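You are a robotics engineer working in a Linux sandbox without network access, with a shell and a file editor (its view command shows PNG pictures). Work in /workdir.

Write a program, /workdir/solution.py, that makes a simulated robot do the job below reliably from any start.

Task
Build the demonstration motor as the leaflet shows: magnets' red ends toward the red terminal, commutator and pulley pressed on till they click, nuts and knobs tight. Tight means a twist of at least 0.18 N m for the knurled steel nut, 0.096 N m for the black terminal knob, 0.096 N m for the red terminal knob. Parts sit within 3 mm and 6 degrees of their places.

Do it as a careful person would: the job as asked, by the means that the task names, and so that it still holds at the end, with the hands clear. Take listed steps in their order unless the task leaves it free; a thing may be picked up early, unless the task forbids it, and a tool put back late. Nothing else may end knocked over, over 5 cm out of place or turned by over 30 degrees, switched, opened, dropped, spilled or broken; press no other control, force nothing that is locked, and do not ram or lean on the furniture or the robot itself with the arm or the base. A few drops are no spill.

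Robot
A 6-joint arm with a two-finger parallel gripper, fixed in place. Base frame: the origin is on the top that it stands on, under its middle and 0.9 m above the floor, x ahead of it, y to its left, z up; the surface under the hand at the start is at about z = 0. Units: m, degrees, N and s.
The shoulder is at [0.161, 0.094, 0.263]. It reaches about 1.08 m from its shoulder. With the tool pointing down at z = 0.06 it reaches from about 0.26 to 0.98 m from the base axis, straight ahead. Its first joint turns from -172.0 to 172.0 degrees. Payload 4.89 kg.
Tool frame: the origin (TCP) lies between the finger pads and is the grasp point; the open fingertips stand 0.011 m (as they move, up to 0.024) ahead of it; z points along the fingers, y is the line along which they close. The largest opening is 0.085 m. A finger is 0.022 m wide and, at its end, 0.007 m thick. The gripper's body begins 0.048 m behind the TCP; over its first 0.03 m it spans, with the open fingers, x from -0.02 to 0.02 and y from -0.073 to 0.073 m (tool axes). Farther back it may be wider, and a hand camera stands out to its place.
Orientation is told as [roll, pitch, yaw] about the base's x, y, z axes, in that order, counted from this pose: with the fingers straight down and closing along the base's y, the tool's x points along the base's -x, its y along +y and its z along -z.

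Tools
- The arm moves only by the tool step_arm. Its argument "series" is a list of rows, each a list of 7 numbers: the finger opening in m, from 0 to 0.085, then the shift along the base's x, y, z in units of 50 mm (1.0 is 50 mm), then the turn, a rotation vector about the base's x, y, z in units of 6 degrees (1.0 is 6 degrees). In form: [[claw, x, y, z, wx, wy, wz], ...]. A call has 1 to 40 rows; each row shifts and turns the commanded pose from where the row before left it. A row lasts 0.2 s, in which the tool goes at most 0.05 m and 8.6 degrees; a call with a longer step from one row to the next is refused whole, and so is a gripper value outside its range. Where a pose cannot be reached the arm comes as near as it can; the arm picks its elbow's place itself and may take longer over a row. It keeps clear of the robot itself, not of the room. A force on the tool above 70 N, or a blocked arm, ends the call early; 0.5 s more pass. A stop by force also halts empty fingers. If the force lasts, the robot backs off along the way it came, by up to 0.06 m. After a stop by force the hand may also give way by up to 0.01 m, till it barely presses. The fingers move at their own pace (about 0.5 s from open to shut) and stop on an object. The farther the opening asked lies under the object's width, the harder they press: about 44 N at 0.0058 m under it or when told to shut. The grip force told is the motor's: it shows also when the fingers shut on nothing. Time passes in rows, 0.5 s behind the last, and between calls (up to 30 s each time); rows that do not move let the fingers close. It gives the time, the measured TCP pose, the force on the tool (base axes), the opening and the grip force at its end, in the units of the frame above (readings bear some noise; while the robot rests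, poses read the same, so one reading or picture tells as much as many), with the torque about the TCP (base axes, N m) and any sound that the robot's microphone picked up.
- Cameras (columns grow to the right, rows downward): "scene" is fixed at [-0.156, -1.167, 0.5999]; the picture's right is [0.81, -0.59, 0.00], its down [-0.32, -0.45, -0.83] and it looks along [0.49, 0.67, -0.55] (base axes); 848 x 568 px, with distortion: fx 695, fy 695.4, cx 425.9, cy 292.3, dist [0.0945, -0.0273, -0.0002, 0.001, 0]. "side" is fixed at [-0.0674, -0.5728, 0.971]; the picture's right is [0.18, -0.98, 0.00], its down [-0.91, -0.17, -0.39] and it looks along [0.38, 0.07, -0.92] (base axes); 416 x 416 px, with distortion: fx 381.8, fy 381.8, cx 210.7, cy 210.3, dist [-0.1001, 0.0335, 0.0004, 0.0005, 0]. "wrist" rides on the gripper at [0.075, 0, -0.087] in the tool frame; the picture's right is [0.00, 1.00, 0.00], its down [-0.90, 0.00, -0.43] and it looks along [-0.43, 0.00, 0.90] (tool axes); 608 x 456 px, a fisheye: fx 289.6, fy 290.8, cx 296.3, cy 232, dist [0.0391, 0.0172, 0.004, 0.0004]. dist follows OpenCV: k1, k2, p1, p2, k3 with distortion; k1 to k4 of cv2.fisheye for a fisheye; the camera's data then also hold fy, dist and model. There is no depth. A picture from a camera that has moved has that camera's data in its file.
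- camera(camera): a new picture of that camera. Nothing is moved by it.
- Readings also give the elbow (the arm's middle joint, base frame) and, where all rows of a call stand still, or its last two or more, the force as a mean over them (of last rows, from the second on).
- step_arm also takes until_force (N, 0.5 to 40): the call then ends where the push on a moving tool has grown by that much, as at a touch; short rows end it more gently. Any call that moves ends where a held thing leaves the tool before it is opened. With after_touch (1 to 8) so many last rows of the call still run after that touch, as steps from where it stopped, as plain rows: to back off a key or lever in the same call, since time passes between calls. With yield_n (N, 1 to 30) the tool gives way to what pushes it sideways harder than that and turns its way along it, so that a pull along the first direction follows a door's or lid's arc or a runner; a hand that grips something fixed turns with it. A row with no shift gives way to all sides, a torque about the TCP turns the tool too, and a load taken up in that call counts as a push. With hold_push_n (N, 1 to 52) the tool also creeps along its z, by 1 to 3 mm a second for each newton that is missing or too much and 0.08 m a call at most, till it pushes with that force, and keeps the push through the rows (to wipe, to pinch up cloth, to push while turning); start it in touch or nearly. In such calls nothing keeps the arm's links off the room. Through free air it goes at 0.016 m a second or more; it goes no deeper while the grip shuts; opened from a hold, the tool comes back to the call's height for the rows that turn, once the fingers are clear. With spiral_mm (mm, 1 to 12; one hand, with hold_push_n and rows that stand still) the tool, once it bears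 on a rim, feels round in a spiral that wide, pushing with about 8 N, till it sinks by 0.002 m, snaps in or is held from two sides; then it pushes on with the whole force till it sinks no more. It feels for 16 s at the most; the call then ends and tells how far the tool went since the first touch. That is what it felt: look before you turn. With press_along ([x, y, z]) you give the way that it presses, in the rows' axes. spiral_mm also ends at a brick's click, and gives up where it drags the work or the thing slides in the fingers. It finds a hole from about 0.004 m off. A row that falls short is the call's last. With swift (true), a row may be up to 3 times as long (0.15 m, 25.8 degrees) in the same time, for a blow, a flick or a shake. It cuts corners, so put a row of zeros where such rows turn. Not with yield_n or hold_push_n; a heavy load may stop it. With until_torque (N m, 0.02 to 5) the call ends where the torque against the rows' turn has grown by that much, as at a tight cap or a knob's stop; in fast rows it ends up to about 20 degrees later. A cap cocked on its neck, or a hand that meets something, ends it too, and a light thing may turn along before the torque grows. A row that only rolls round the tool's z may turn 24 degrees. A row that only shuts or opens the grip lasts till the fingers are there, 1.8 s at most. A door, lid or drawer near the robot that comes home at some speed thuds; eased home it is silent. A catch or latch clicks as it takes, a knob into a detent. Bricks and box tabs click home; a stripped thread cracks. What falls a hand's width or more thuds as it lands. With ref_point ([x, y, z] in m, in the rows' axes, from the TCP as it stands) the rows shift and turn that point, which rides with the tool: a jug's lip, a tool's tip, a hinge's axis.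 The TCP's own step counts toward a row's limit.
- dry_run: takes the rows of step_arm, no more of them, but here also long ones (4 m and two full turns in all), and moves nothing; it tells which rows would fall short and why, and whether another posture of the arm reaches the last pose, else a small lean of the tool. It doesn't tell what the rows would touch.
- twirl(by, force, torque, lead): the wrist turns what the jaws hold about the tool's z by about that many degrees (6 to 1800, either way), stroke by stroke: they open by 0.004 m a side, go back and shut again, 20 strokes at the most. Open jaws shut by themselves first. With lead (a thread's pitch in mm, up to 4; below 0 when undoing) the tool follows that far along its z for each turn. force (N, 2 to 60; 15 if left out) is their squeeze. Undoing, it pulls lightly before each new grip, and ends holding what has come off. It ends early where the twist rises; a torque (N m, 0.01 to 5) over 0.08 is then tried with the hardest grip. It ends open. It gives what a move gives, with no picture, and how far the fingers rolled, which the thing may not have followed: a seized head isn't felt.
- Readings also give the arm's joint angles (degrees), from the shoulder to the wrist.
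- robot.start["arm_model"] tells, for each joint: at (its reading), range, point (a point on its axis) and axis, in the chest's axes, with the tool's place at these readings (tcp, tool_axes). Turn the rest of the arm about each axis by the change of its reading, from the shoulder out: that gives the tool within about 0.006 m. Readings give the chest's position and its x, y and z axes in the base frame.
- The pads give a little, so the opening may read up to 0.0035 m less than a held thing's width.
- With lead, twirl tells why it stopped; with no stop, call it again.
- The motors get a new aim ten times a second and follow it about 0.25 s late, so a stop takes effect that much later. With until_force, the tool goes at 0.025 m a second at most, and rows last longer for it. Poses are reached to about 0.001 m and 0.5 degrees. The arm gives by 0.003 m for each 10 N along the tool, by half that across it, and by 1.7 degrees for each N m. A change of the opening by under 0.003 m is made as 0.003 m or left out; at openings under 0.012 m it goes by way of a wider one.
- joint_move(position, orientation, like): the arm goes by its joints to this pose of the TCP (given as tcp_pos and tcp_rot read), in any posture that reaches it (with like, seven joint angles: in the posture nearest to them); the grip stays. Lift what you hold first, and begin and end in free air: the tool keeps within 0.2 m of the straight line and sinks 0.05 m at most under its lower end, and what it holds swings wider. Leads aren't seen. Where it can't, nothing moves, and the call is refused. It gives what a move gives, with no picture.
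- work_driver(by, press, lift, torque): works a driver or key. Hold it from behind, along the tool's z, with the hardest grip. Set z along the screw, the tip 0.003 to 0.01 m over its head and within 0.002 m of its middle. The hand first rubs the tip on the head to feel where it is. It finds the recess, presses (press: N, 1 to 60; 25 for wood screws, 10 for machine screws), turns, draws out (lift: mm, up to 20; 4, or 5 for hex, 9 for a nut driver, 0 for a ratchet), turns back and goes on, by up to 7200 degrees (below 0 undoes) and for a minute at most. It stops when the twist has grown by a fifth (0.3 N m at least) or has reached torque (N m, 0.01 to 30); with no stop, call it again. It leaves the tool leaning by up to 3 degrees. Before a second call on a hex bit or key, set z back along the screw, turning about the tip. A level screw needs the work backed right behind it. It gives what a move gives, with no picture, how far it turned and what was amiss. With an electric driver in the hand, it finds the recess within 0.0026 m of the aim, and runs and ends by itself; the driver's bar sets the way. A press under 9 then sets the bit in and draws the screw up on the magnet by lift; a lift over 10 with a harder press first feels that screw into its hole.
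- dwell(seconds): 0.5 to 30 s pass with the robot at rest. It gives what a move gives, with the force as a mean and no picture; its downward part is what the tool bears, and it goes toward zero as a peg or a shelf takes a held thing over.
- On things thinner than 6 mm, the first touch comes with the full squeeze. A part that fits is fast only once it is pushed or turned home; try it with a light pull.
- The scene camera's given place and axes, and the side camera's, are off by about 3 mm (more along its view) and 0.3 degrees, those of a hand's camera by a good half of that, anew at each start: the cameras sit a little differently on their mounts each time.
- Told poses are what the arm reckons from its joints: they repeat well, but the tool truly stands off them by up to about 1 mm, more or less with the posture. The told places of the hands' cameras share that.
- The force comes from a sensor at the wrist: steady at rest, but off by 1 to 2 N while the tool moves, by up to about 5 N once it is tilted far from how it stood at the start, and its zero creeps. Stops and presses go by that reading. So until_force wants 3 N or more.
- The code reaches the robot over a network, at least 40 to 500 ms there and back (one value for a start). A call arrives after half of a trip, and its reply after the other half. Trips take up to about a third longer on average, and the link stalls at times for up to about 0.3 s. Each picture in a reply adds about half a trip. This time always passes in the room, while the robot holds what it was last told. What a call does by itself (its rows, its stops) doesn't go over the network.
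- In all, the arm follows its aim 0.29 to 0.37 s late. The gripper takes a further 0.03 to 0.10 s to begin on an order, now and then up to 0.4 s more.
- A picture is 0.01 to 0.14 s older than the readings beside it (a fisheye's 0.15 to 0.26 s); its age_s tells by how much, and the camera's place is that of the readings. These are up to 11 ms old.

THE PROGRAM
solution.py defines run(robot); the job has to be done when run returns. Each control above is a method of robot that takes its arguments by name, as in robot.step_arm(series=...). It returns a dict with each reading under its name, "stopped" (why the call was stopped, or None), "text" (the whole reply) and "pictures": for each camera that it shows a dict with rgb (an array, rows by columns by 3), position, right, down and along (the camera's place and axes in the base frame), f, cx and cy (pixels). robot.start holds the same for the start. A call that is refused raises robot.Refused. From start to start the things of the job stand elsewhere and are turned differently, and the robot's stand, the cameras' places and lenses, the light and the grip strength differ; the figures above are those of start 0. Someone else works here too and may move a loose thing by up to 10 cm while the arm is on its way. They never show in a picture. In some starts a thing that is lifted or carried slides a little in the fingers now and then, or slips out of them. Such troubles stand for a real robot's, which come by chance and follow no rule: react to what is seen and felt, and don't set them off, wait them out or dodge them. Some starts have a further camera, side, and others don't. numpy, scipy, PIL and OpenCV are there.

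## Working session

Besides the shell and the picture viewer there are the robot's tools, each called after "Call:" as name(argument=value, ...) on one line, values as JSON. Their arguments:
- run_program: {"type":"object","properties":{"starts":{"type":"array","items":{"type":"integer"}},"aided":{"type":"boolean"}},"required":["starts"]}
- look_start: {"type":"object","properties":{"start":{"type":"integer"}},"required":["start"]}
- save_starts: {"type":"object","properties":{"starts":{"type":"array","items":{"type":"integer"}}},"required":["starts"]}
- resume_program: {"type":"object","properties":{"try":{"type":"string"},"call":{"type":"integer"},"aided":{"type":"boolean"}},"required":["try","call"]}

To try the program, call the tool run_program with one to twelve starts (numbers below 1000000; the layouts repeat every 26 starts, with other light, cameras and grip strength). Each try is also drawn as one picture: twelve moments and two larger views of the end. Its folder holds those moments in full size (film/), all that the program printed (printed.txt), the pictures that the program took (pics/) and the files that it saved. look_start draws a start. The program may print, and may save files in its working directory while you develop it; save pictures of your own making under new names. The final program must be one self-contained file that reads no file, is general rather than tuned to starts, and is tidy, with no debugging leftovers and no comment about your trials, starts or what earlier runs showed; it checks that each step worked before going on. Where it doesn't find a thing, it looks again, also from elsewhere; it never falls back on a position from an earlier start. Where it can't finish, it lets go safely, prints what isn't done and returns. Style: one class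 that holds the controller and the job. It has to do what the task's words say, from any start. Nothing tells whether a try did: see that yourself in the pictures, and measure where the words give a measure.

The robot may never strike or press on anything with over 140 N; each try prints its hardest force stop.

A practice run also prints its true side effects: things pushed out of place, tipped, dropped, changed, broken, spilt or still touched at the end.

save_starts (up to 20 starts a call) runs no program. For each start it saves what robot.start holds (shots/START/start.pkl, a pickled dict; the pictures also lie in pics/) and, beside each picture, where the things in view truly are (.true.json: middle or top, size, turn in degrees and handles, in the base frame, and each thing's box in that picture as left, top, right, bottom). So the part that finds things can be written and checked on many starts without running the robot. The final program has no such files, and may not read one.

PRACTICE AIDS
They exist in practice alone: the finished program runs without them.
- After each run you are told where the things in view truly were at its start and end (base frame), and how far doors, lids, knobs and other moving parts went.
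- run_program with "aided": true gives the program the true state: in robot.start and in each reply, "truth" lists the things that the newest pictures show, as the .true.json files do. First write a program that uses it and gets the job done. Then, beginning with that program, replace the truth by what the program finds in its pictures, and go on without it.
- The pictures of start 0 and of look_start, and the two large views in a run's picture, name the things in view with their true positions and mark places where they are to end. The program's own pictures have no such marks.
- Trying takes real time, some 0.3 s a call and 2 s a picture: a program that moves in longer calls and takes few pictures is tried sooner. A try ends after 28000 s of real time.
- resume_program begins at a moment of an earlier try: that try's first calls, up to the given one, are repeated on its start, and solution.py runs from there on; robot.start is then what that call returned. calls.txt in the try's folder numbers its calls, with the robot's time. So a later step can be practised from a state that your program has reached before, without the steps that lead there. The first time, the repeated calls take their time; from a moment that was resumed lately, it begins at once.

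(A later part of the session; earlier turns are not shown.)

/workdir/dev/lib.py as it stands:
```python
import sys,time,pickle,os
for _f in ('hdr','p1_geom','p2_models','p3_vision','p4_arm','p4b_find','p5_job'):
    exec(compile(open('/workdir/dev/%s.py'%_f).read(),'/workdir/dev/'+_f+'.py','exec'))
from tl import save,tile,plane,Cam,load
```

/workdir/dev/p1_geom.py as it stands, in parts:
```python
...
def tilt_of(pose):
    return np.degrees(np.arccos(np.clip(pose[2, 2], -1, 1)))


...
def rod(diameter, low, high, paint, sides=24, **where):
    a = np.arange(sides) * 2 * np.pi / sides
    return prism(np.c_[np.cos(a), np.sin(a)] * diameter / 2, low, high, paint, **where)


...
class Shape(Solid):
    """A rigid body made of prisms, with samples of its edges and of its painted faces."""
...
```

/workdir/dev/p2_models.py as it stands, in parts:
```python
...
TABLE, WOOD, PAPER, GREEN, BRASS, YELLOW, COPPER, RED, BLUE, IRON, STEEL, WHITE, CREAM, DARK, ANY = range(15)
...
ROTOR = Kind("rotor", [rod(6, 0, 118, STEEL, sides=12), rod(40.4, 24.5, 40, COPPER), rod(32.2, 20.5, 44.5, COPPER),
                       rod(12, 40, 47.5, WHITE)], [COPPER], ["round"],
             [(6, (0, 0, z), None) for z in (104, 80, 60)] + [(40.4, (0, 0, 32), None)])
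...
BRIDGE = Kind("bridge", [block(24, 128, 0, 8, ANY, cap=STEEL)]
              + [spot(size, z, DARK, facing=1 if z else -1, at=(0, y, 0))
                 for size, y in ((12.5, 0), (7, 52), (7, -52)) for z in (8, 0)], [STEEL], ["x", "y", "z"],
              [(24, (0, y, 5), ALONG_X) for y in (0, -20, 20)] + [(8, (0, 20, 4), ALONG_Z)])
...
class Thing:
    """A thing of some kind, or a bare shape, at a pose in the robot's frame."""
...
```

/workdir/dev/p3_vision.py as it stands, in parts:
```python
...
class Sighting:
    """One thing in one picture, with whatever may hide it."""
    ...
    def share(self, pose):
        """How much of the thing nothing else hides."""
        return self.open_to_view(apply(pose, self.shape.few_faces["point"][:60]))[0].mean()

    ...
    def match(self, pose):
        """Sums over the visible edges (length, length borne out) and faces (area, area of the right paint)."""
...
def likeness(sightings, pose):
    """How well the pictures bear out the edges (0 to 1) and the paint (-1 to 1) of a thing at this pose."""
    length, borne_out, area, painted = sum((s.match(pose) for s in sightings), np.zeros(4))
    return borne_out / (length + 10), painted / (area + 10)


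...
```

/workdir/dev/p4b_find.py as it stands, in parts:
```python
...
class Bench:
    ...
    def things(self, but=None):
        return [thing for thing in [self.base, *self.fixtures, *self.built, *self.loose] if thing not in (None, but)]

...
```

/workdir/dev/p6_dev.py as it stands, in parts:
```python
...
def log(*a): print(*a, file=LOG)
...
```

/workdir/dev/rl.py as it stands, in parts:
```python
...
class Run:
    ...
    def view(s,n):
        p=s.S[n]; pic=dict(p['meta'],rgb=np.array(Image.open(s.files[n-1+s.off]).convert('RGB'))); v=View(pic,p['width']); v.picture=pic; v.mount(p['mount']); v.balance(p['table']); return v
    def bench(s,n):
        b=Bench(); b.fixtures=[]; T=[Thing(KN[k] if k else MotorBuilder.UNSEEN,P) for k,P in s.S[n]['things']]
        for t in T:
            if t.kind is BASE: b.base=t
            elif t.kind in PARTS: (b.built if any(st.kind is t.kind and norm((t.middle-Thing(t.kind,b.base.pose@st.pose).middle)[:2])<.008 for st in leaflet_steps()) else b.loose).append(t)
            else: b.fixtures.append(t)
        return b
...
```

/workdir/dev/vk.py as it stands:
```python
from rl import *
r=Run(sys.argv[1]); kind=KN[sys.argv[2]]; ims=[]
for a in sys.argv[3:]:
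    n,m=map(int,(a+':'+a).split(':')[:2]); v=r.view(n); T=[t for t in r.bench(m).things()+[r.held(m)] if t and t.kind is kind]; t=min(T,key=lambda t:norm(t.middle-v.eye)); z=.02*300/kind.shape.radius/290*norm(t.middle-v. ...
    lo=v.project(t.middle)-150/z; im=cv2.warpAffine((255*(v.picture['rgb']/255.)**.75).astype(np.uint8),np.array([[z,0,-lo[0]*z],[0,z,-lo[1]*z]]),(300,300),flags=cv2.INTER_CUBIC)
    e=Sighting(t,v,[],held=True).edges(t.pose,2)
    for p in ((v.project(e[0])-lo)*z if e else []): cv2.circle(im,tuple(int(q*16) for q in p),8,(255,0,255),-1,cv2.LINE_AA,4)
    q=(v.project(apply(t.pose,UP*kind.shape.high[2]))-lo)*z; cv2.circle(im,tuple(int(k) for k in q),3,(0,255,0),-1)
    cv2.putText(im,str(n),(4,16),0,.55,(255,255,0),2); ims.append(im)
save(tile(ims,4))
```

```bash
cd /workdir/dev; awk '/== t726/,/== t1204/' ../runs/033_start23/log.txt | cut -c1-250 | sed -n 18,140p
```

```text
   follow snug 0.82 slid [-0.2  0.2 -0.4] [-0.  0. -0.]
   base True [ 0.2 -0.1  0. ] 0.03 like 0.72
   rotor top [ 10.4  11.7 141. ]
  #312 t760 insert/thread/move  n7 tcp [  9.   11.8 172.4] part [ 10.6  11.8 146.4] F[ 1.  -0.3  0.1] Tz0.01 w21.1 j7 -37
  #313 t762 insert/thread/feel {'until_force': 4} n3 tcp [  8.7  11.3 162.2] part [ 10.3  11.4 136.2] F[ 0.7 -0.3  0.4] Tz0.01 w21.1 j7 -37
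  #314 t764 insert/thread/move  n7 tcp [ -1.3  -0.6 162.2] part [  0.4  -0.7 136.2] F[ 0.4 -0.1  0.1] Tz0.00 w21.1 j7 -38
  #315 t766 insert/lower/feel {'until_force': 5} n15 tcp [ -1.8   0.5 156.6] part [ -0.1   0.4 130.6] F[ 0.7 -0.5  1. ] Tz0.01 w21.1 j7 -38 stopped in row 3: touch
   pic 130 insert/lower/look
   follow snug 0.85 slid [ 0.5 -0.2  0.1] [0.  0.1 0. ]
  #317 t784 insert/lower/spiral {'hold_push_n': 10, 'spiral_mm': 4} n3 tcp [ -1.7  -0.2 155.1] part [ -0.4  -0.7 128.9] F[1.9 1.5 7.5] Tz0.02 w21.1 j7 -38 the tool went since the first touch: [-0.0006, 0.0004, -0.0014]
  #318 t786 spiral/ease_off/move  n2 tcp [ -1.8  -0.1 155.3] part [ -0.5  -0.6 129.1] F[ 0.7 -0.3  0.6] Tz0.00 w21.1 j7 -38
  #319 t787 insert/lower/feel {'until_force': 5} n14 tcp [ -2.2  -0.1 155.1] part [ -0.9  -0.6 128.9] F[ 0.8 -0.4  0.6] Tz-0.01 w21.1 j7 -38 stopped in row 2: touch
   pic 131 insert/lower/look
   follow snug 0.86 slid [-0.8 -0.   0.3] [-0.   0.1 -0. ]
  #321 t806 insert/lower/spiral {'hold_push_n': 10, 'spiral_mm': 4} n3 tcp [ -2.4  -1.4 154.9] part [ -0.4  -1.2 128.5] F[1.9 1.7 7.5] Tz0.02 w21.1 j7 -39 the tool went since the first touch: [-0.0011, 0.0004, -0.0001]
  #322 t807 spiral/ease_off/move  n2 tcp [ -2.6  -1.4 154.9] part [ -0.6  -1.2 128.5] F[ 1.5 -0.3  2.4] Tz0.01 w21.1 j7 -39
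  #323 t808 insert/lower/feel {'until_force': 5} n13 tcp [ -2.5  -0.7 154.1] part [ -0.5  -0.6 127.7] F[ 0.5 -0.4 -0.5] Tz0.01 w21.1 j7 -39 stopped in row 2: touch
   pic 132 insert/lower/look
   follow snug 0.84 slid [ 0.3  0.1 -0.5] [ 0. -0.  0.]
== t808 [1472 s real, cpu 203] the commutator didn't go in
  #325 t811 insert/move  n5 tcp [ -2.9  -0.9 192.7] part [ -1.3  -1.  166.8] F[ 0.6 -0.4 -0.7] Tz-0.01 w21.1 j7 -39
  #326 t812 insert/feel {'until_force': 8} n1 tcp [ -0.9   0.2 191.6] part [  0.8   0.1 165.7] F[ 0.4 -0.1 -0.2] Tz0.00 w21.1 j7 -38
   pic 133 insert/take_aim/look
   follow snug 0.83 slid [ 0.5 -0.   0.6] [-0.   0.1 -0. ]
   base True [-0.4  0.2 -0.2] -0.02 like 0.76
  #328 t815 insert/thread/move  n4 tcp [-27.2  30.8 192.6] part [-25.8  30.5 166.1] F[ 0.2 -0.9 -0.5] Tz0.01 w21.1 j7 -35
   pic 134 insert/thread/look
  #330 t818 insert/thread/move  n6 tcp [ 24.  -30.3 191.9] part [ 25.6 -30.5 165.6] F[ 0.9 -0.3 -0.6] Tz0.00 w21.1 j7 -40
   pic 135 insert/thread/look
   follow snug 0.83 slid [-0.1  0.1  0.1] [ 0.   0.1 -0. ]
   base True [ 0.5 -0.1 -0.2] 0.04 like 0.73
   rotor top [  9.5   4.  141.7]
  #332 t822 insert/thread/move  n7 tcp [  8.    3.4 173.2] part [  9.7   3.5 146.9] F[ 0.7 -0.6 -0.4] Tz0.01 w21.1 j7 -38
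  #333 t824 insert/thread/feel {'until_force': 4} n3 tcp [  7.3   4.  162.6] part [  9.    4.1 136.3] F[ 0.5 -0.1  0.3] Tz0.01 w21.1 j7 -37
  #334 t826 insert/thread/move  n5 tcp [ -1.5   0.1 162.4] part [  0.2   0.2 136.1] F[ 0.5 -0.4 -0.5] Tz0.00 w21.1 j7 -38
  #335 t829 insert/lower/feel {'until_force': 5} n15 tcp [ -0.9   0.2 101.8] part [ 0.8  0.3 75.5] F[ 0.4 -0.3  0.4] Tz0.01 w21.1 j7 -38 stopped in row 15: touch
   pic 136 insert/lower/look
   follow snug 0.82 slid [0.2 0.  0. ] [0. 0. 0.]
  #337 t832 release/set_fingers  n2 tcp [ -0.9   0.2 101.9] F[ 0.5 -0.5  0.3] Tz0.01 w29.9 j7 -38
  #338 t833 release/move  n3 tcp [ -4.8  -2.5 136.5] F[ 0.6 -0.6 -0.6] Tz-0.01 w29.9 j7 -38
  #339 t837 press_home/travel  n14 tcp [  0.7   0.2 132.9] F[ 0.  -0.6 -0.2] Tz0.00 w50.0 j7 -2
  #340 t839 press_home/set_fingers  n2 tcp [  0.7   0.2 133. ] F[ 0.2 -0.7  0.1] Tz0.00 w11.9 j7 -2
  #341 t841 press_home/feel {'until_force': 5} n6 tcp [  0.3   0.7 109.3] F[ 0.2 -0.7  0.2] Tz0.01 w11.9 j7 -2
  #342 t844 press_home {'hold_push_n': 28} n8 tcp [ 1.3  0.8 79.2] F[ 0.6  1.9 10.2] Tz-0.03 w11.6 j7 -1
  #343 t846 press_home {'hold_push_n': 38} n8 tcp [ 1.6  0.8 79.2] F[-0.7  8.9 36.6] Tz-0.04 w11.6 j7 -1
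  #344 t848 press_home/ease_off/move  n2 tcp [ 1.1  0.8 79.2] F[ 0.5  1.2 12.1] Tz0.01 w11.6 j7 -1
  #345 t849 press_home/move  n3 tcp [-0.3  0.6 93.2] F[ 0.3 -0.8 -0.9] Tz-0.01 w11.9 j7 -2
  #346 t856 press_home/set_fingers  n2 tcp [-0.3  1.  93.3] F[ 2.1 -0.7 -0.5] Tz-0.05 w35.4 j7 -1
  #347 t860 press_home/travel  n19 tcp [  1.    0.9 133.4] F[ 0.  -1.   0.2] Tz0.01 w50.0 j7 58
  #348 t862 press_home/set_fingers  n2 tcp [  1.    0.9 133.4] F[ 0.  -0.8  0.1] Tz0.02 w11.9 j7 58
  #349 t864 press_home/feel {'until_force': 5} n6 tcp [  0.2   0.1 109.3] F[ 0.3 -0.5  0. ] Tz0.01 w11.9 j7 59
  #350 t867 press_home {'hold_push_n': 28} n8 tcp [ 2.   1.2 66.4] F[ 0.5 -0.9  2.9] Tz0.03 w12.2 j7 59
  #351 t870 press_home {'hold_push_n': 38} n8 tcp [ 6.2  3.4 64.6] F[ 8.7 -3.6 34.9] Tz0.03 w12.2 j7 58
  #352 t872 press_home/ease_off/move  n2 tcp [ 3.8  1.5 67.1] F[-0.6 -1.1  4.1] Tz-0.02 w13.3 j7 58 stopped in row 2: the held thing left the tool; the commanded pose is now the measured one
== t872 [1569 s real, cpu 205] the hand was stopped on its way
  #353 t877 press_home/travel  n21 tcp [  0.9   1.2 131.4] F[ 0.  -0.9 -0.3] Tz0.01 w50.3 j7 -2
  #354 t879 press_home/set_fingers  n2 tcp [  0.8   1.2 131.5] F[-0.1 -0.8 -0.1] Tz0.01 w12.2 j7 -2
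  #355 t881 press_home/feel {'until_force': 5} n6 tcp [  0.    0.2 109.8] F[ 0.1 -1.1  0.1] Tz0.01 w12.2 j7 -1
  #356 t884 press_home {'hold_push_n': 28} n8 tcp [ 0.6  0.5 79. ] F[0.4 1.5 9.8] Tz-0.07 w11.9 j7 -1
  #357 t886 press_home {'hold_push_n': 38} n8 tcp [ 1.1  0.6 78.9] F[-0.7  9.4 36.9] Tz-0.07 w11.6 j7 -1
  #358 t888 press_home/ease_off/move  n2 tcp [ 0.5  0.5 78.9] F[ 0.5  1.  14.6] Tz-0.23 w11.6 j7 -1
  #359 t890 press_home/move  n3 tcp [-0.1  0.5 92.6] F[ 0.  -0.9 -0.3] Tz-0.02 w12.2 j7 -2
  #360 t896 press_home/set_fingers  n2 tcp [-0.1  1.1 93. ] F[ 2.5 -1.1 -0.3] Tz-0.09 w35.4 j7 -2
  #361 t901 press_home/travel  n19 tcp [  0.7  -0.7 133.6] F[-0.2 -0.8  0. ] Tz0.02 w50.3 j7 58
  #362 t902 press_home/set_fingers  n2 tcp [  0.7  -0.7 133.4] F[-0.2 -0.7  0.2] Tz0.02 w12.2 j7 58
  #363 t904 press_home/feel {'until_force': 5} n6 tcp [  0.4   0.9 109.2] F[-0.3 -1.   1. ] Tz0.02 w12.2 j7 58
  #364 t907 press_home {'hold_push_n': 28} n8 tcp [ 2.   1.3 64. ] F[ 0.4 -1.6  1.9] Tz-0.01 w12.9 j7 58
  #365 t910 press_home {'hold_push_n': 38} n8 tcp [ 2.9  1.8 61.8] F[ 0.9  3.3 32. ] Tz-0.04 w13.6 j7 59
  #366 t912 press_home/ease_off/move  n2 tcp [ 2.   0.9 60.7] F[-0.2 -0.7 14.5] Tz0.00 w15.3 j7 58
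  #367 t913 press_home/move  n2 tcp [ 0.3  1.  74.4] F[-0.2 -1.  -0.6] Tz-0.01 w12.2 j7 58 stopped in row 2: the held thing left the tool; the commanded pose is now the measured one
== t913 [1631 s real, cpu 205] the hand was stopped on its way
  #368 t918 press_home/travel  n20 tcp [ -0.1   0.9 132.5] F[-0.4 -1.   0.1] Tz0.01 w50.0 j7 -2
  #369 t920 press_home/set_fingers  n2 tcp [ -0.1   0.9 132.6] F[-0.2 -1.   0. ] Tz0.02 w11.9 j7 -2
  #370 t922 press_home/feel {'until_force': 5} n6 tcp [  0.4   0.4 109.8] F[-0.3 -0.6  0.6] Tz0.02 w11.9 j7 -2
  #371 t925 press_home {'hold_push_n': 28} n8 tcp [ 1.3  0.6 78.9] F[-0.1  1.3  9.9] Tz0.03 w11.6 j7 -2
  #372 t927 press_home {'hold_push_n': 38} n8 tcp [ 1.6  0.6 78.8] F[-0.7  8.2 36.7] Tz0.00 w11.2 j7 -2
  #373 t929 press_home/ease_off/move  n2 tcp [ 1.1  0.6 78.8] F[-0.2 -0.3 11.9] Tz0.01 w11.2 j7 -2
  #374 t930 press_home/move  n3 tcp [ 0.4 -0.1 93.6] F[ 0.3 -0.9 -0.7] Tz-0.01 w11.9 j7 -2
  #375 t937 press_home/set_fingers  n2 tcp [ 0.4  0.3 93.6] F[ 0.8 -1.  -0.8] Tz-0.02 w35.4 j7 -2
  #376 t942 press_home/travel  n19 tcp [  0.4   0.4 132.8] F[-0.1 -0.8 -0.3] Tz0.01 w50.0 j7 58
  #377 t943 press_home/set_fingers  n2 tcp [  0.4   0.4 132.9] F[ 0.1 -0.8 -0.1] Tz0.02 w11.9 j7 58
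  #378 t945 press_home/feel {'until_force': 5} n6 tcp [  0.6   0.6 108.9] F[-0.2 -0.5  0.4] Tz0.02 w11.9 j7 58
  #379 t948 press_home {'hold_push_n': 28} n8 tcp [ 1.8  1.6 63.1] F[ 0.6 -1.5  0.8] Tz0.02 w12.2 j7 58
  #380 t951 press_home {'hold_push_n': 38} n8 tcp [ 2.6  1.7 61.2] F[ 2.   3.5 31.4] Tz0.01 w12.9 j7 58
  #381 t952 press_home/ease_off/move  n2 tcp [ 2.3  0.9 59.8] F[0.  1.2 8.2] Tz-0.01 w17.7 j7 58 stops so far: 1, the hardest at 70 N stopped in row 1: the force on the tool passed its limit at 70 N (the readings are from after the stop); the c
== t952 [1685 s real, cpu 205] the hand was stopped on its way
  #382 t953 press_home/travel  n21 tcp [ 2.4  1.  92. ] F[ 0.3 -0.8 -0.8] Tz0.00 w11.6 j7 58 stops so far: 1, the hardest at 70 N stopped in row 3: the held thing left the tool; the commanded pose is now the measured one
== t953 [1688 s real, cpu 205] the hand was stopped on its way
  #383 t958 press_home/travel  n19 tcp [  0.1   1.2 132.4] F[ 0.2 -1.   0. ] Tz0.02 w49.6 j7 -2 stops so far: 1, the hardest at 70 N
  #384 t960 press_home/set_fingers  n2 tcp [  0.2   1.1 133.4] F[ 0.3 -0.7 -0.4] Tz0.01 w11.6 j7 -2 stops so far: 1, the hardest at 70 N
  #385 t962 press_home/feel {'until_force': 5} n6 tcp [ -0.1   0.6 108.5] F[ 0.5 -0.4  0. ] Tz0.03 w11.6 j7 -2 stops so far: 1, the hardest at 70 N
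  #386 t964 press_home {'hold_push_n': 28} n8 tcp [ 1.1  0.5 79. ] F[ 0.4  1.3 10. ] Tz0.00 w11.2 j7 -2 stops so far: 1, the hardest at 70 N
  #387 t967 press_home {'hold_push_n': 38} n8 tcp [ 1.4  0.5 78.9] F[-0.5  8.1 36.7] Tz-0.01 w11.2 j7 -2 stops so far: 1, the hardest at 70 N
  #388 t968 press_home/ease_off/move  n2 tcp [ 1.1  0.5 78.9] F[ 0.2  0.6 14.5] Tz0.02 w11.2 j7 -2 stops so far: 1, the hardest at 70 N
  #389 t970 press_home/move  n3 tcp [-0.3  0.2 92.8] F[ 0.  -0.9 -0.8] Tz-0.01 w11.6 j7 -2 stops so far: 1, the hardest at 70 N
  #390 t976 press_home/set_fingers  n2 tcp [-0.4  0.7 92.8] F[ 2.2 -0.7 -1. ] Tz0.01 w35.4 j7 -2 stops so far: 1, the hardest at 70 N
  #391 t981 press_home/travel  n19 tcp [  1.    0.5 133.2] F[ 0.2 -0.8 -0.2] Tz0.00 w49.6 j7 58 stops so far: 1, the hardest at 70 N
  #392 t983 press_home/set_fingers  n2 tcp [  1.    0.5 133.2] F[-0.1 -0.8 -0.1] Tz0.00 w11.6 j7 58 stops so far: 1, the hardest at 70 N
  #393 t985 press_home/feel {'until_force': 5} n6 tcp [  0.4  -0.1 109.4] F[ 0.  -0.8  0.1] Tz0.02 w11.6 j7 58 stops so far: 1, the hardest at 70 N
  #394 t988 press_home {'hold_push_n': 28} n8 tcp [ 1.4  1.  63.5] F[ 0.5 -1.6  1.1] Tz0.02 w12.2 j7 58 stops so far: 1, the hardest at 70 N
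  #395 t990 press_home {'hold_push_n': 38} n8 tcp [ 2.4  1.7 61.2] F[ 1.8  3.4 31.1] Tz0.00 w12.9 j7 58 stops so far: 1, the hardest at 70 N
  #396 t992 press_home/ease_off/move  n2 tcp [ 3.2  1.4 63.7] F[-0.1 -0.8  3.5] Tz0.00 w8.8 j7 58 stops so far: 1, the hardest at 70 N stopped in row 2: the held thing left the tool; the commanded pose is now the measured one
== t992 [1742 s real, cpu 206] the hand was stopped on its way
  #397 t997 press_home/travel  n21 tcp [ -0.3   0.9 131.5] F[-0.1 -0.4 -0.3] Tz0.01 w49.6 j7 -2 stops so far: 1, the hardest at 70 N
  #398 t999 press_home/set_fingers  n2 tcp [ -0.2   0.8 131.6] F[-0.2 -0.5 -0.1] Tz0.01 w11.6 j7 -2 stops so far: 1, the hardest at 70 N
  #399 t1001 press_home/feel {'until_force': 5} n6 tcp [  0.2   0.9 109.1] F[-0.3 -0.7 -0.2] Tz0.02 w11.6 j7 -2 stops so far: 1, the hardest at 70 N
  #400 t1004 press_home {'hold_push_n': 28} n8 tcp [ 1.3  0.6 78.9] F[-0.2  1.6 10.4] Tz-0.03 w11.2 j7 -2 stops so far: 1, the hardest at 70 N
  #401 t1007 press_home {'hold_push_n': 38} n8 tcp [ 1.7  0.6 78.9] F[-0.9  9.  36.6] Tz-0.03 w11.2 j7 -2 stops so far: 1, the hardest at 70 N
  #402 t1008 press_home/ease_off/move  n2 tcp [ 1.   0.6 78.8] F[-0.2  2.7 12.2] Tz-0.02 w11.2 j7 -2 stops so far: 1, the hardest at 70 N
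  #403 t1010 press_home/move  n3 tcp [-0.2  0.4 93.1] F[ 0.1 -1.  -1.3] Tz-0.01 w11.6 j7 -2 stops so far: 1, the hardest at 70 N
  #404 t1016 press_home/set_fingers  n2 tcp [-0.1  0.5 93.3] F[ 0.4 -0.6 -0.7] Tz-0.02 w35.4 j7 -2 stops so far: 1, the hardest at 70 N
  #405 t1021 press_home/travel  n19 tcp [  1.    0.5 133.3] F[ 0.1 -0.7 -0.2] Tz0.02 w49.6 j7 58 stops so far: 1, the hardest at 70 N
  #406 t1022 press_home/set_fingers  n2 tcp [  1.    0.5 133.3] F[ 0.  -0.9  0.1] Tz0.03 w11.6 j7 58 stops so far: 1, the hardest at 70 N
  #407 t1025 press_home/feel {'until_force': 5} n6 tcp [  0.7   0.5 109.6] F[-0.2 -0.4  0.4] Tz0.02 w11.6 j7 58 stops so far: 1, the hardest at 70 N
  #408 t1027 press_home {'hold_push_n': 28} n8 tcp [ 2.   0.8 63. ] F[ 0.5 -1.6  0.9] Tz0.01 w12.2 j7 58 stops so far: 1, the hardest at 70 N
  #409 t1030 press_home {'hold_push_n': 38} n8 tcp [ 2.6  1.1 61.3] F[ 1.2  3.8 31.6] Tz0.02 w12.9 j7 58 stops so far: 1, the hardest at 70 N
  #410 t1032 press_home/ease_off/move  n2 tcp [ 2.6  0.8 60.8] F[ 0.1 -0.9 15.8] Tz0.00 w14.3 j7 59 stops so far: 1, the hardest at 70 N
  #411 t1033 press_home/move  n2 tcp [ 0.2  0.6 73.2] F[-0.1 -0.8 -1. ] Tz0.00 w8.5 j7 59 stops so far: 1, the hardest at 70 N stopped in row 2: the held thing left the tool; the commanded pose is now the measured one
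== t1033 [1799 s real, cpu 206] the hand was stopped on its way
  #412 t1038 press_home/travel  n20 tcp [  0.1   0.3 133. ] F[-0.5 -1.1  0.1] Tz0.02 w50.3 j7 -2 stops so far: 1, the hardest at 70 N
  #413 t1040 press_home/set_fingers  n2 tcp [  0.1   0.3 133.1] F[-0.2 -1.   0.2] Tz0.01 w11.6 j7 -2 stops so far: 1, the hardest at 70 N
  #414 t1042 press_home/feel {'until_force': 5} n6 tcp [  0.1   1.  109.4] F[ 0.6 -1.  -0.3] Tz0.02 w11.6 j7 -2 stops so far: 1, the hardest at 70 N
  #415 t1045 press_home {'hold_push_n': 28} n8 tcp [ 1.6  0.6 79.1] F[-0.8  1.3  9.8] Tz0.03 w11.2 j7 -2 stops so far: 1, the hardest at 70 N
```

```bash
cd /workdir/dev; cat v.py; python3 v.py 033_start23 119 120 121 122 123 124 129 136
```

```text
from rl import *
r=Run(sys.argv[1]); ims=[r.show(int(n),z=1) for n in sys.argv[2:]]; save(tile(ims,2))
```

View /tmp/v.png

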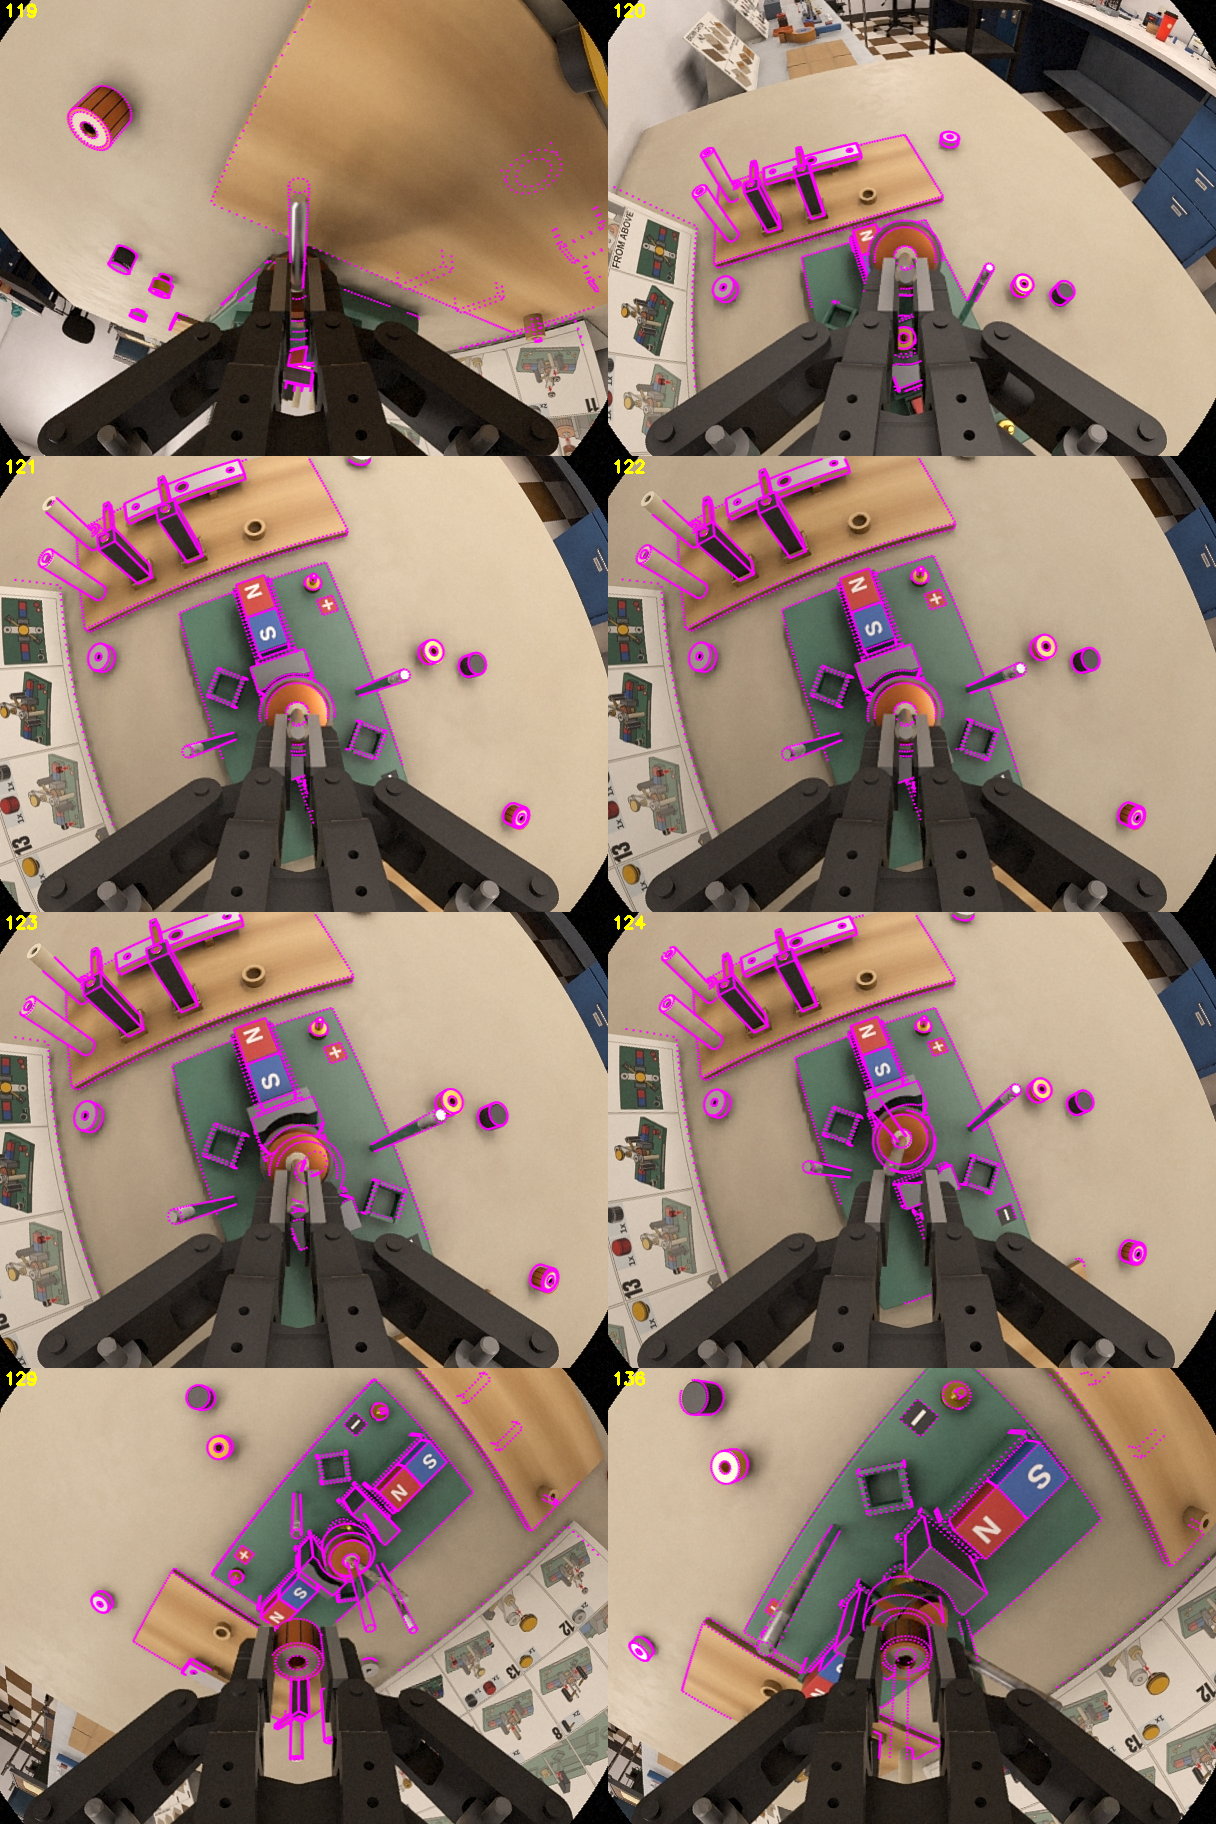

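```bash
cd /workdir/dev; cat > t21.py <<'E'
from rl import *
import re
SH=Shape([rod(6,48,118,STEEL,sides=12)])
for d in sorted(glob.glob('/workdir/runs/03*')+glob.glob('/workdir/runs/028*')):
    L=open(d+'/log.txt').read().split('\n'); ns=[]
    for i,l in enumerate(L):
        if 'confirms rotor' in l and any('stands/look' in x for x in L[i-6:i]):
            ns.append(int([x for x in L[i-6:i] if 'pic' in x][-1].split()[1]))
    if not ns: continue
    r=Run(os.path.basename(d))
    for n in ns:
        b=r.bench(n); v=r.view(n); ro=[t for t in b.things() if t.kind is ROTOR][0]
        s=Sighting(Thing(SH,ro.pose),v,b.things(but=ro)); m=s.match(ro.pose)
        print(os.path.basename(d),n,'lean %.1f'%tilt_of(ro.pose),'share %.2f len %.0f'%(s.share(ro.pose),m[0]),np.round(likeness([s],ro.pose),2))
E
python3 t21.py; grep -h -B6 "lower/spiral " ../runs/0{26,28,30,32,33}*/log.txt | grep -c "lower/spiral "; for d in ../runs/0{26,28,30,32,33}*; do awk -v d=$(basename $d) '/plan /{k=$2" "$3} /spiral_mm/{print d, k}' $d/log.txt; done | sort | uniq -c
```

```text
028_start0 69 lean 0.4 share 1.00 len 152 [0.75 0.04]
028_start6 60 lean 0.7 share 1.00 len 148 [0.66 0.22]
028_start8 55 lean 0.7 share 1.00 len 150 [0.7  0.23]
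028_start9 52 lean 0.7 share 1.00 len 149 [ 0.64 -0.01]
030_start10 51 lean 0.6 share 1.00 len 152 [0.65 0.24]
030_start11 52 lean 0.6 share 1.00 len 153 [0.68 0.12]
030_start12 53 lean 0.8 share 1.00 len 144 [0.63 0.29]
030_start13 52 lean 0.8 share 1.00 len 117 [0.67 0.05]
030_start14 55 lean 0.5 share 1.00 len 148 [0.72 0.02]
030_start16 52 lean 0.6 share 1.00 len 150 [0.79 0.27]
030_start17 59 lean 0.9 share 1.00 len 148 [0.6  0.09]
030_start6 72 lean 0.8 share 1.00 len 147 [0.68 0.18]
75
      1 026_start0 bar magnet
      1 026_start27 bar magnet
      2 026_start27 brush holder
      1 026_start27 flanged bush
      1 026_start27 pillar [177.6
      1 026_start27 pole shoe
      1 026_start4 bar magnet
      1 026_start4 black knob
      1 026_start4 bridge [252.4
      1 026_start4 brush holder
      2 026_start4 pole shoe
      2 026_start6 bar magnet
      1 026_start6 bridge [244.1
      1 026_start6 flanged bush
      1 026_start6 pillar [232.5
      1 028_start0 bar magnet
      1 028_start0 bridge [250.
      1 028_start0 red knob
      4 028_start8 bar magnet
      1 028_start8 black knob
      1 028_start8 flanged bush
      1 028_start8 pillar [230.
      1 028_start8 red knob
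      1 028_start9 brush holder
      1 028_start9 flanged bush
      1 028_start9 pillar [269.1
      1 028_start9 pole shoe
      1 030_start10 bridge [251.9
      1 030_start10 brush holder
      1 030_start11 bar magnet
      1 030_start11 black knob
      1 030_start11 bridge [254.3
      1 030_start11 flanged bush
      1 030_start11 red knob
      1 030_start13 bar magnet
      1 030_start13 brush holder
      1 030_start13 flanged bush
      1 030_start13 red knob
      1 030_start16 flanged bush
      1 030_start16 knurled nut
      1 030_start16 pillar [238.9
      1 030_start16 pillar [239.3
      1 030_start16 pole shoe
      1 030_start17 bar magnet
      1 030_start17 brush holder
      1 030_start17 flanged bush
      1 030_start6 bridge [243.3
      1 030_start6 brush holder
      1 030_start6 flanged bush
      1 033_start14 bar magnet
      1 033_start14 knurled nut
      1 033_start18 bar magnet
      1 033_start18 pillar [244.3
      1 033_start19 bar magnet
      1 033_start19 bridge [281.7
      1 033_start19 flanged bush
      1 033_start19 pole shoe
      1 033_start21 flanged bush
      1 033_start21 pillar [244.5
      1 033_start21 red knob
      2 033_start23 commutator [-174.9
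      1 033_start23 rotor [-159.
      2 033_start24 brush holder
      1 033_start24 pillar [164.2
      1 033_start24 red knob
      1 033_start25 bar magnet
      1 033_start25 bridge [250.9Traceback (most recent call last):
  File "/workdir/dev/t21.py", line 5, in <module>
    L=open(d+'/log.txt').read().split('\n'); ns=[]
      ~~~~^^^^^^^^^^^^^^
FileNotFoundError: [Errno 2] No such file or directory: '/workdir/runs/031_start15/log.txt'
```

```bash
cd /workdir/dev; sed -i "s#glob.glob('/workdir/runs/03\*')+glob.glob('/workdir/runs/028\*')#glob.glob('/workdir/runs/033*')#" t21.py; python3 t21.py; python3 - <<'E'
from rl import *
for r in ROTOR.rests: print(tilt_of(r), r[:3,3]*1000, ROTOR.weight*1000)
for r in BRIDGE.rests: print(tilt_of(r), r[:3,3]*1000)
E
python3 vk.py 033_start23 rotor 63:67 64:67 65:67 66:67 67 110:114 111:114 112:114
```

```text
033_start14 56 lean 0.3 share 1.00 len 149 [0.65 0.13]
033_start15 68 lean 0.3 share 1.00 len 150 [0.74 0.23]
033_start18 56 lean 0.8 share 1.00 len 139 [0.58 0.09]
033_start19 77 lean 0.6 share 1.00 len 146 [0.59 0.14]
033_start21 51 lean 0.8 share 1.00 len 143 [0.65 0.35]
033_start23 124 lean 8.2 share 1.00 len 146 [ 0.31 -0.43]
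033_start24 51 lean 0.5 share 1.00 len 144 [0.71 0.05]
033_start25 68 lean 0.8 share 1.00 len 125 [0.59 0.3 ]
0.0 [0. 0. 0.] [-0.   -0.   34.57]
54.76975835554852 [48.19 -0.    2.45] [-0.   -0.   34.57]
89.9999999999999 [59.  -0.  20.2] [-0.   -0.   34.57]
179.99982000151192 [  0.  -0. 118.] [-0.   -0.   34.57]
0.0 [0.  0.  0.1]
89.9999999999999 [ 4. -0. 12.]
89.99999999999991 [ 0.  4. 64.]Traceback (most recent call last):
  File "/workdir/dev/vk.py", line 4, in <module>
    n,m=map(int,(a+':'+a).split(':')[:2]); v=r.view(n); T=[t for t in r.bench(m).things()+[r.held(m)] if t and t.kind is kind]; t=min(T,key=lambda t:norm(t.middle-v.eye)); z=.02*300/kind.shape.radius/290*norm(t.middle-v.eye)/.06
                                                                                                                                  ~~~^^^^^^^^^^^^^^^^^^^^^^^^^^^^^^^^^^^^^
ValueError: min() iterable argument is empty
```

View /tmp/v.png

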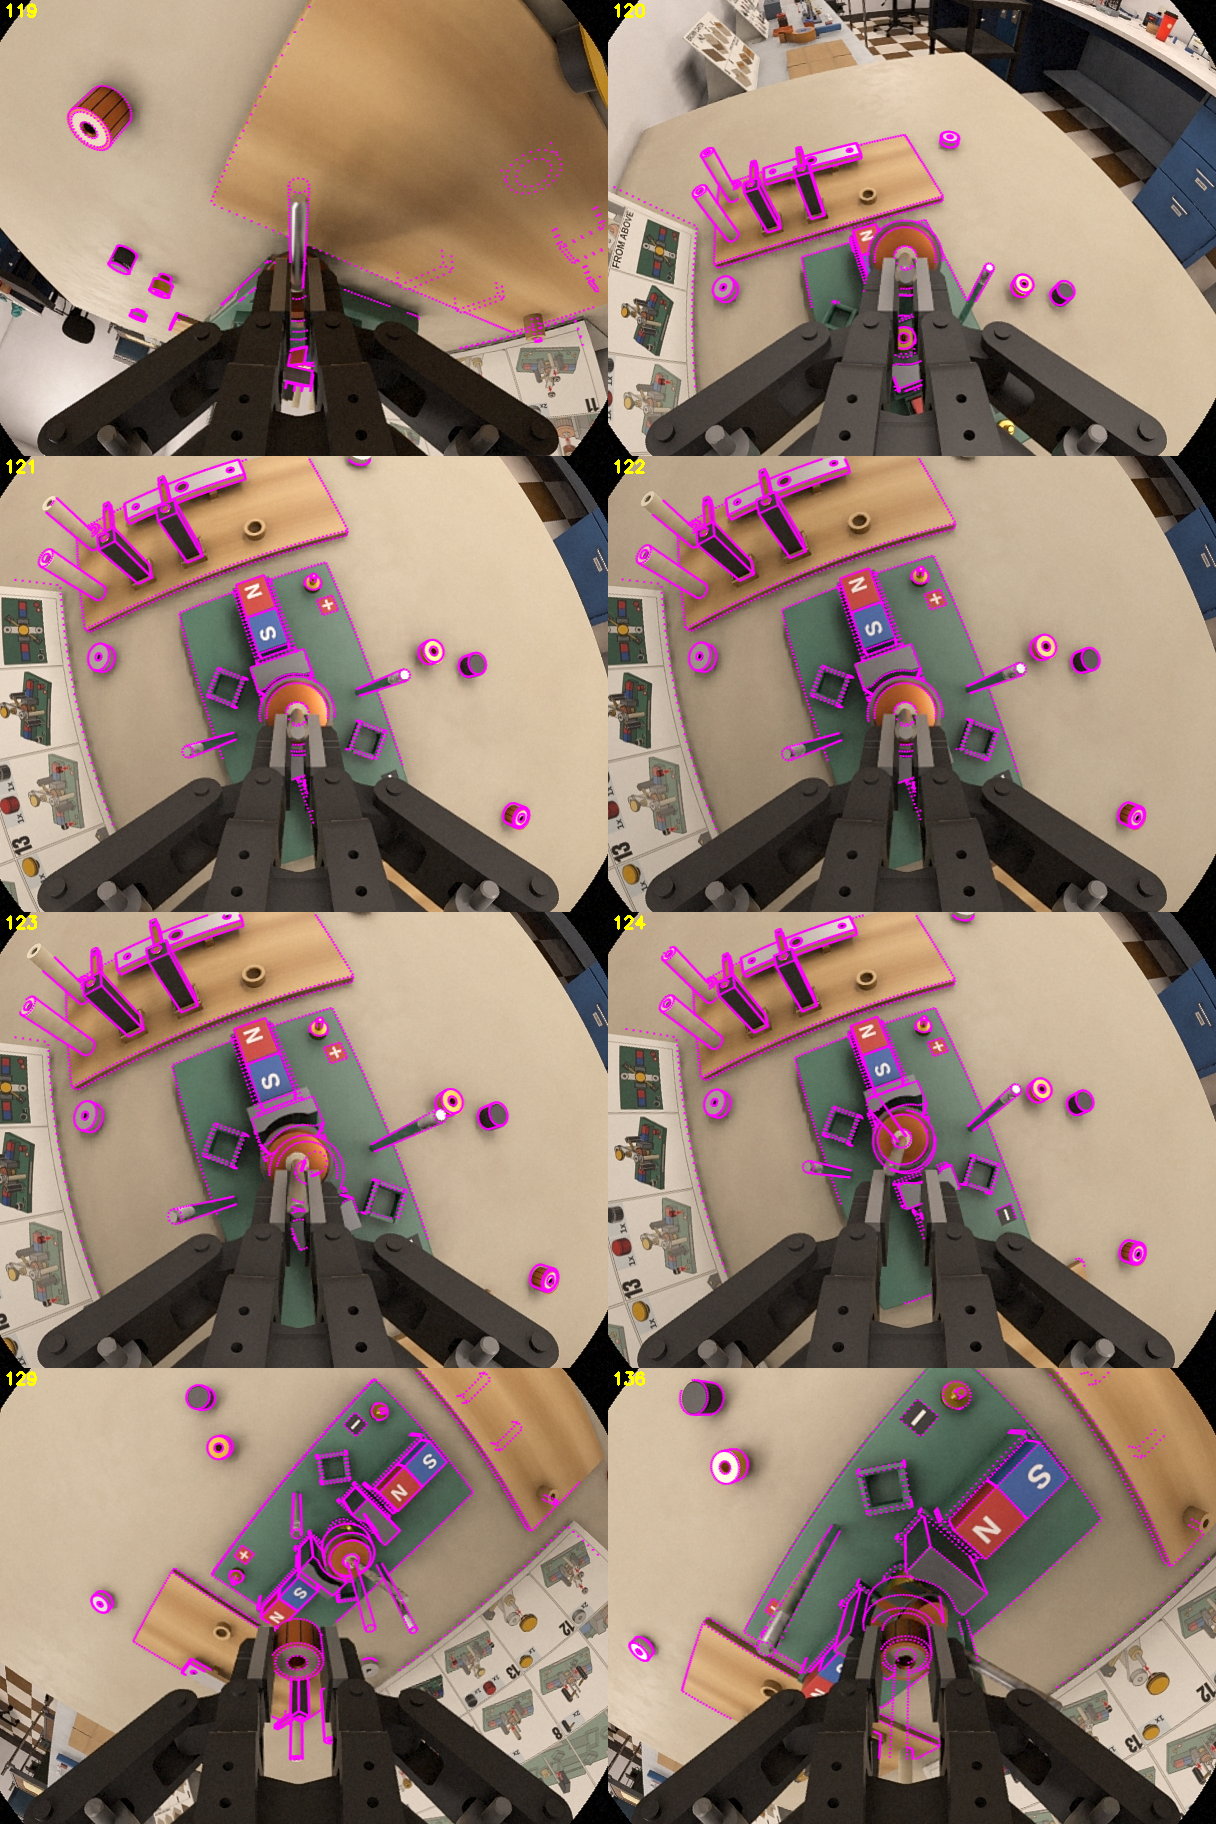

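```bash
cd /workdir/runs; grep -h -B2 "slipped out" 0{24,26,28,30,33}*/log.txt | grep -v "^--" | cut -c1-170
```

```text
   pic 37 _run_code/pick/look
  #93 t206 _run_code/insert/travel  n13 tcp [-10.4 -75.4 169.4] part [-11.1 -76.6 139.4] F[-0.1  0.1  0.6] Tz-0.03 w0.0 j7 14 heard: thud stopped in row 8: the held thing
== t206 [346 s real, cpu 46] the bar magnet slipped out of the fingers
   pic 27 pick/look
  #60 t149 insert/travel  n23 tcp [ 71.2  57.2 120.3] part [71.6 58.  74.6] F[0.1 0.  0.1] Tz-0.01 w0.0 j7 -62 stopped in row 12: the held thing left the tool; the comman
== t149 [272 s real, cpu 43] the pole shoe slipped out of the fingers
   pic 47 pick/look
  #108 t245 insert/travel  n20 tcp [ -25.2 -168.3   77.7] part [ -24.2 -155.9   46.9] F[ 0.1 -0.3 -0.7] Tz0.01 w0.0 j7 86 stopped in row 5: the held thing left the tool; 
== t245 [423 s real, cpu 60] the bar magnet slipped out of the fingers
   pic 75 pick/look
  #190 t425 insert/travel  n17 tcp [-131.5   66.1  127.3] part [-123.6   69.9   96. ] F[-0.5  0.2 -0.8] Tz0.00 w0.0 j7 -6 stopped in row 10: the held thing left the tool;
== t425 [652 s real, cpu 89] the commutator slipped out of the fingers
   pic 63 pick/look
  #159 t353 set_down/travel  n33 tcp [ -6.9  74.9 164.7] part [ -3.6  74.7 135.7] F[0.7 0.6 0.1] Tz-0.06 w0.0 j7 12 stopped in row 23: the held thing left the tool; the c
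== t353 [575 s real, cpu 70] the commutator slipped out of the fingers
   pic 58 pick/look
  #145 t298 insert/travel  n15 tcp [  0.5   1.8 191.9] part [  0.1  -0.  165.9] F[1.  0.4 0.1] Tz-0.04 w0.0 j7 -28 stopped in row 14: the held thing left the tool; the co
== t298 [638 s real, cpu 82] the commutator slipped out of the fingers
   pic 27 pick/look
  #60 t162 insert/travel  n18 tcp [-238.2   42.4   93.2] part [-238.9   42.6   47.1] F[-0.2  0.  -0.1] Tz-0.01 w16.1 j7 -26 stopped in row 6: the held thing left the tool
== t162 [369 s real, cpu 60] the pole shoe slipped out of the fingers
   pic 78 pick/look
  #191 t435 insert/travel  n13 tcp [-18.8  71.2 172.3] part [-18.7  71.9 141.3] F[ 0.9  0.9 -0.2] Tz0.00 w0.0 j7 -12 heard: thud stopped in row 8: the held thing left the
== t435 [860 s real, cpu 100] the commutator slipped out of the fingers
   pic 178 pick/look
  #523 t1227 insert/travel  n15 tcp [ 94.3 -70.4  94.9] part [ 93.9 -69.3  66.8] F[ 0.2 -0.2 -1. ] Tz0.00 w0.0 j7 50 stopped in row 10: the held thing left the tool; the 
== t1227 [2391 s real, cpu 192] the red knob slipped out of the fingers
   pic 27 pick/look
  #60 t159 insert/travel  n20 tcp [ -44.5 -104.3  121.9] part [ -45.5 -104.    75.2] F[-0.2  0.4  0.1] Tz-0.02 w0.0 j7 83 stopped in row 5: the held thing left the tool; 
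== t159 [363 s real, cpu 57] the pole shoe slipped out of the fingers
   dry None
  #269 t588 insert/travel  n29 tcp [178.9   3.1  98.2] part [178.5   3.1  75.7] F[-0.4 -0.1  0. ] Tz-0.01 w0.0 j7 33 stopped in row 11: the held thing left the tool; the 
== t588 [1119 s real, cpu 129] the bridge slipped out of the fingers
   pic 100 pick/look
  #263 t566 insert/travel  n15 tcp [ 59.7  10.6 150.8] part [ 59.1   9.6 132.9] F[0.5 0.3 0.4] Tz0.03 w0.0 j7 -86 stopped in row 10: the held thing left the tool; the com
== t566 [1124 s real, cpu 137] the bridge slipped out of the fingers
   pic 58 pick/look
  #146 t349 insert/travel  n11 tcp [-16.   -1.1 203.7] part [-17.  -2.  86.] F[ 0.3  0.4 -0.6] Tz0.00 w0.0 j7 3 stopped in row 8: the held thing left the tool; the comman
== t349 [699 s real, cpu 112] the rotor slipped out of the fingers
   dry None
  #258 t612 insert/travel  n24 tcp [-187.5  -74.2   88.4] part [-105.5  -36.7   70.3] F[0.4 0.7 1.5] Tz-0.04 w0.0 j7 -37 stopped in row 3: the held thing left the tool; t
== t612 [1068 s real, cpu 167] the rotor slipped out of the fingers
```

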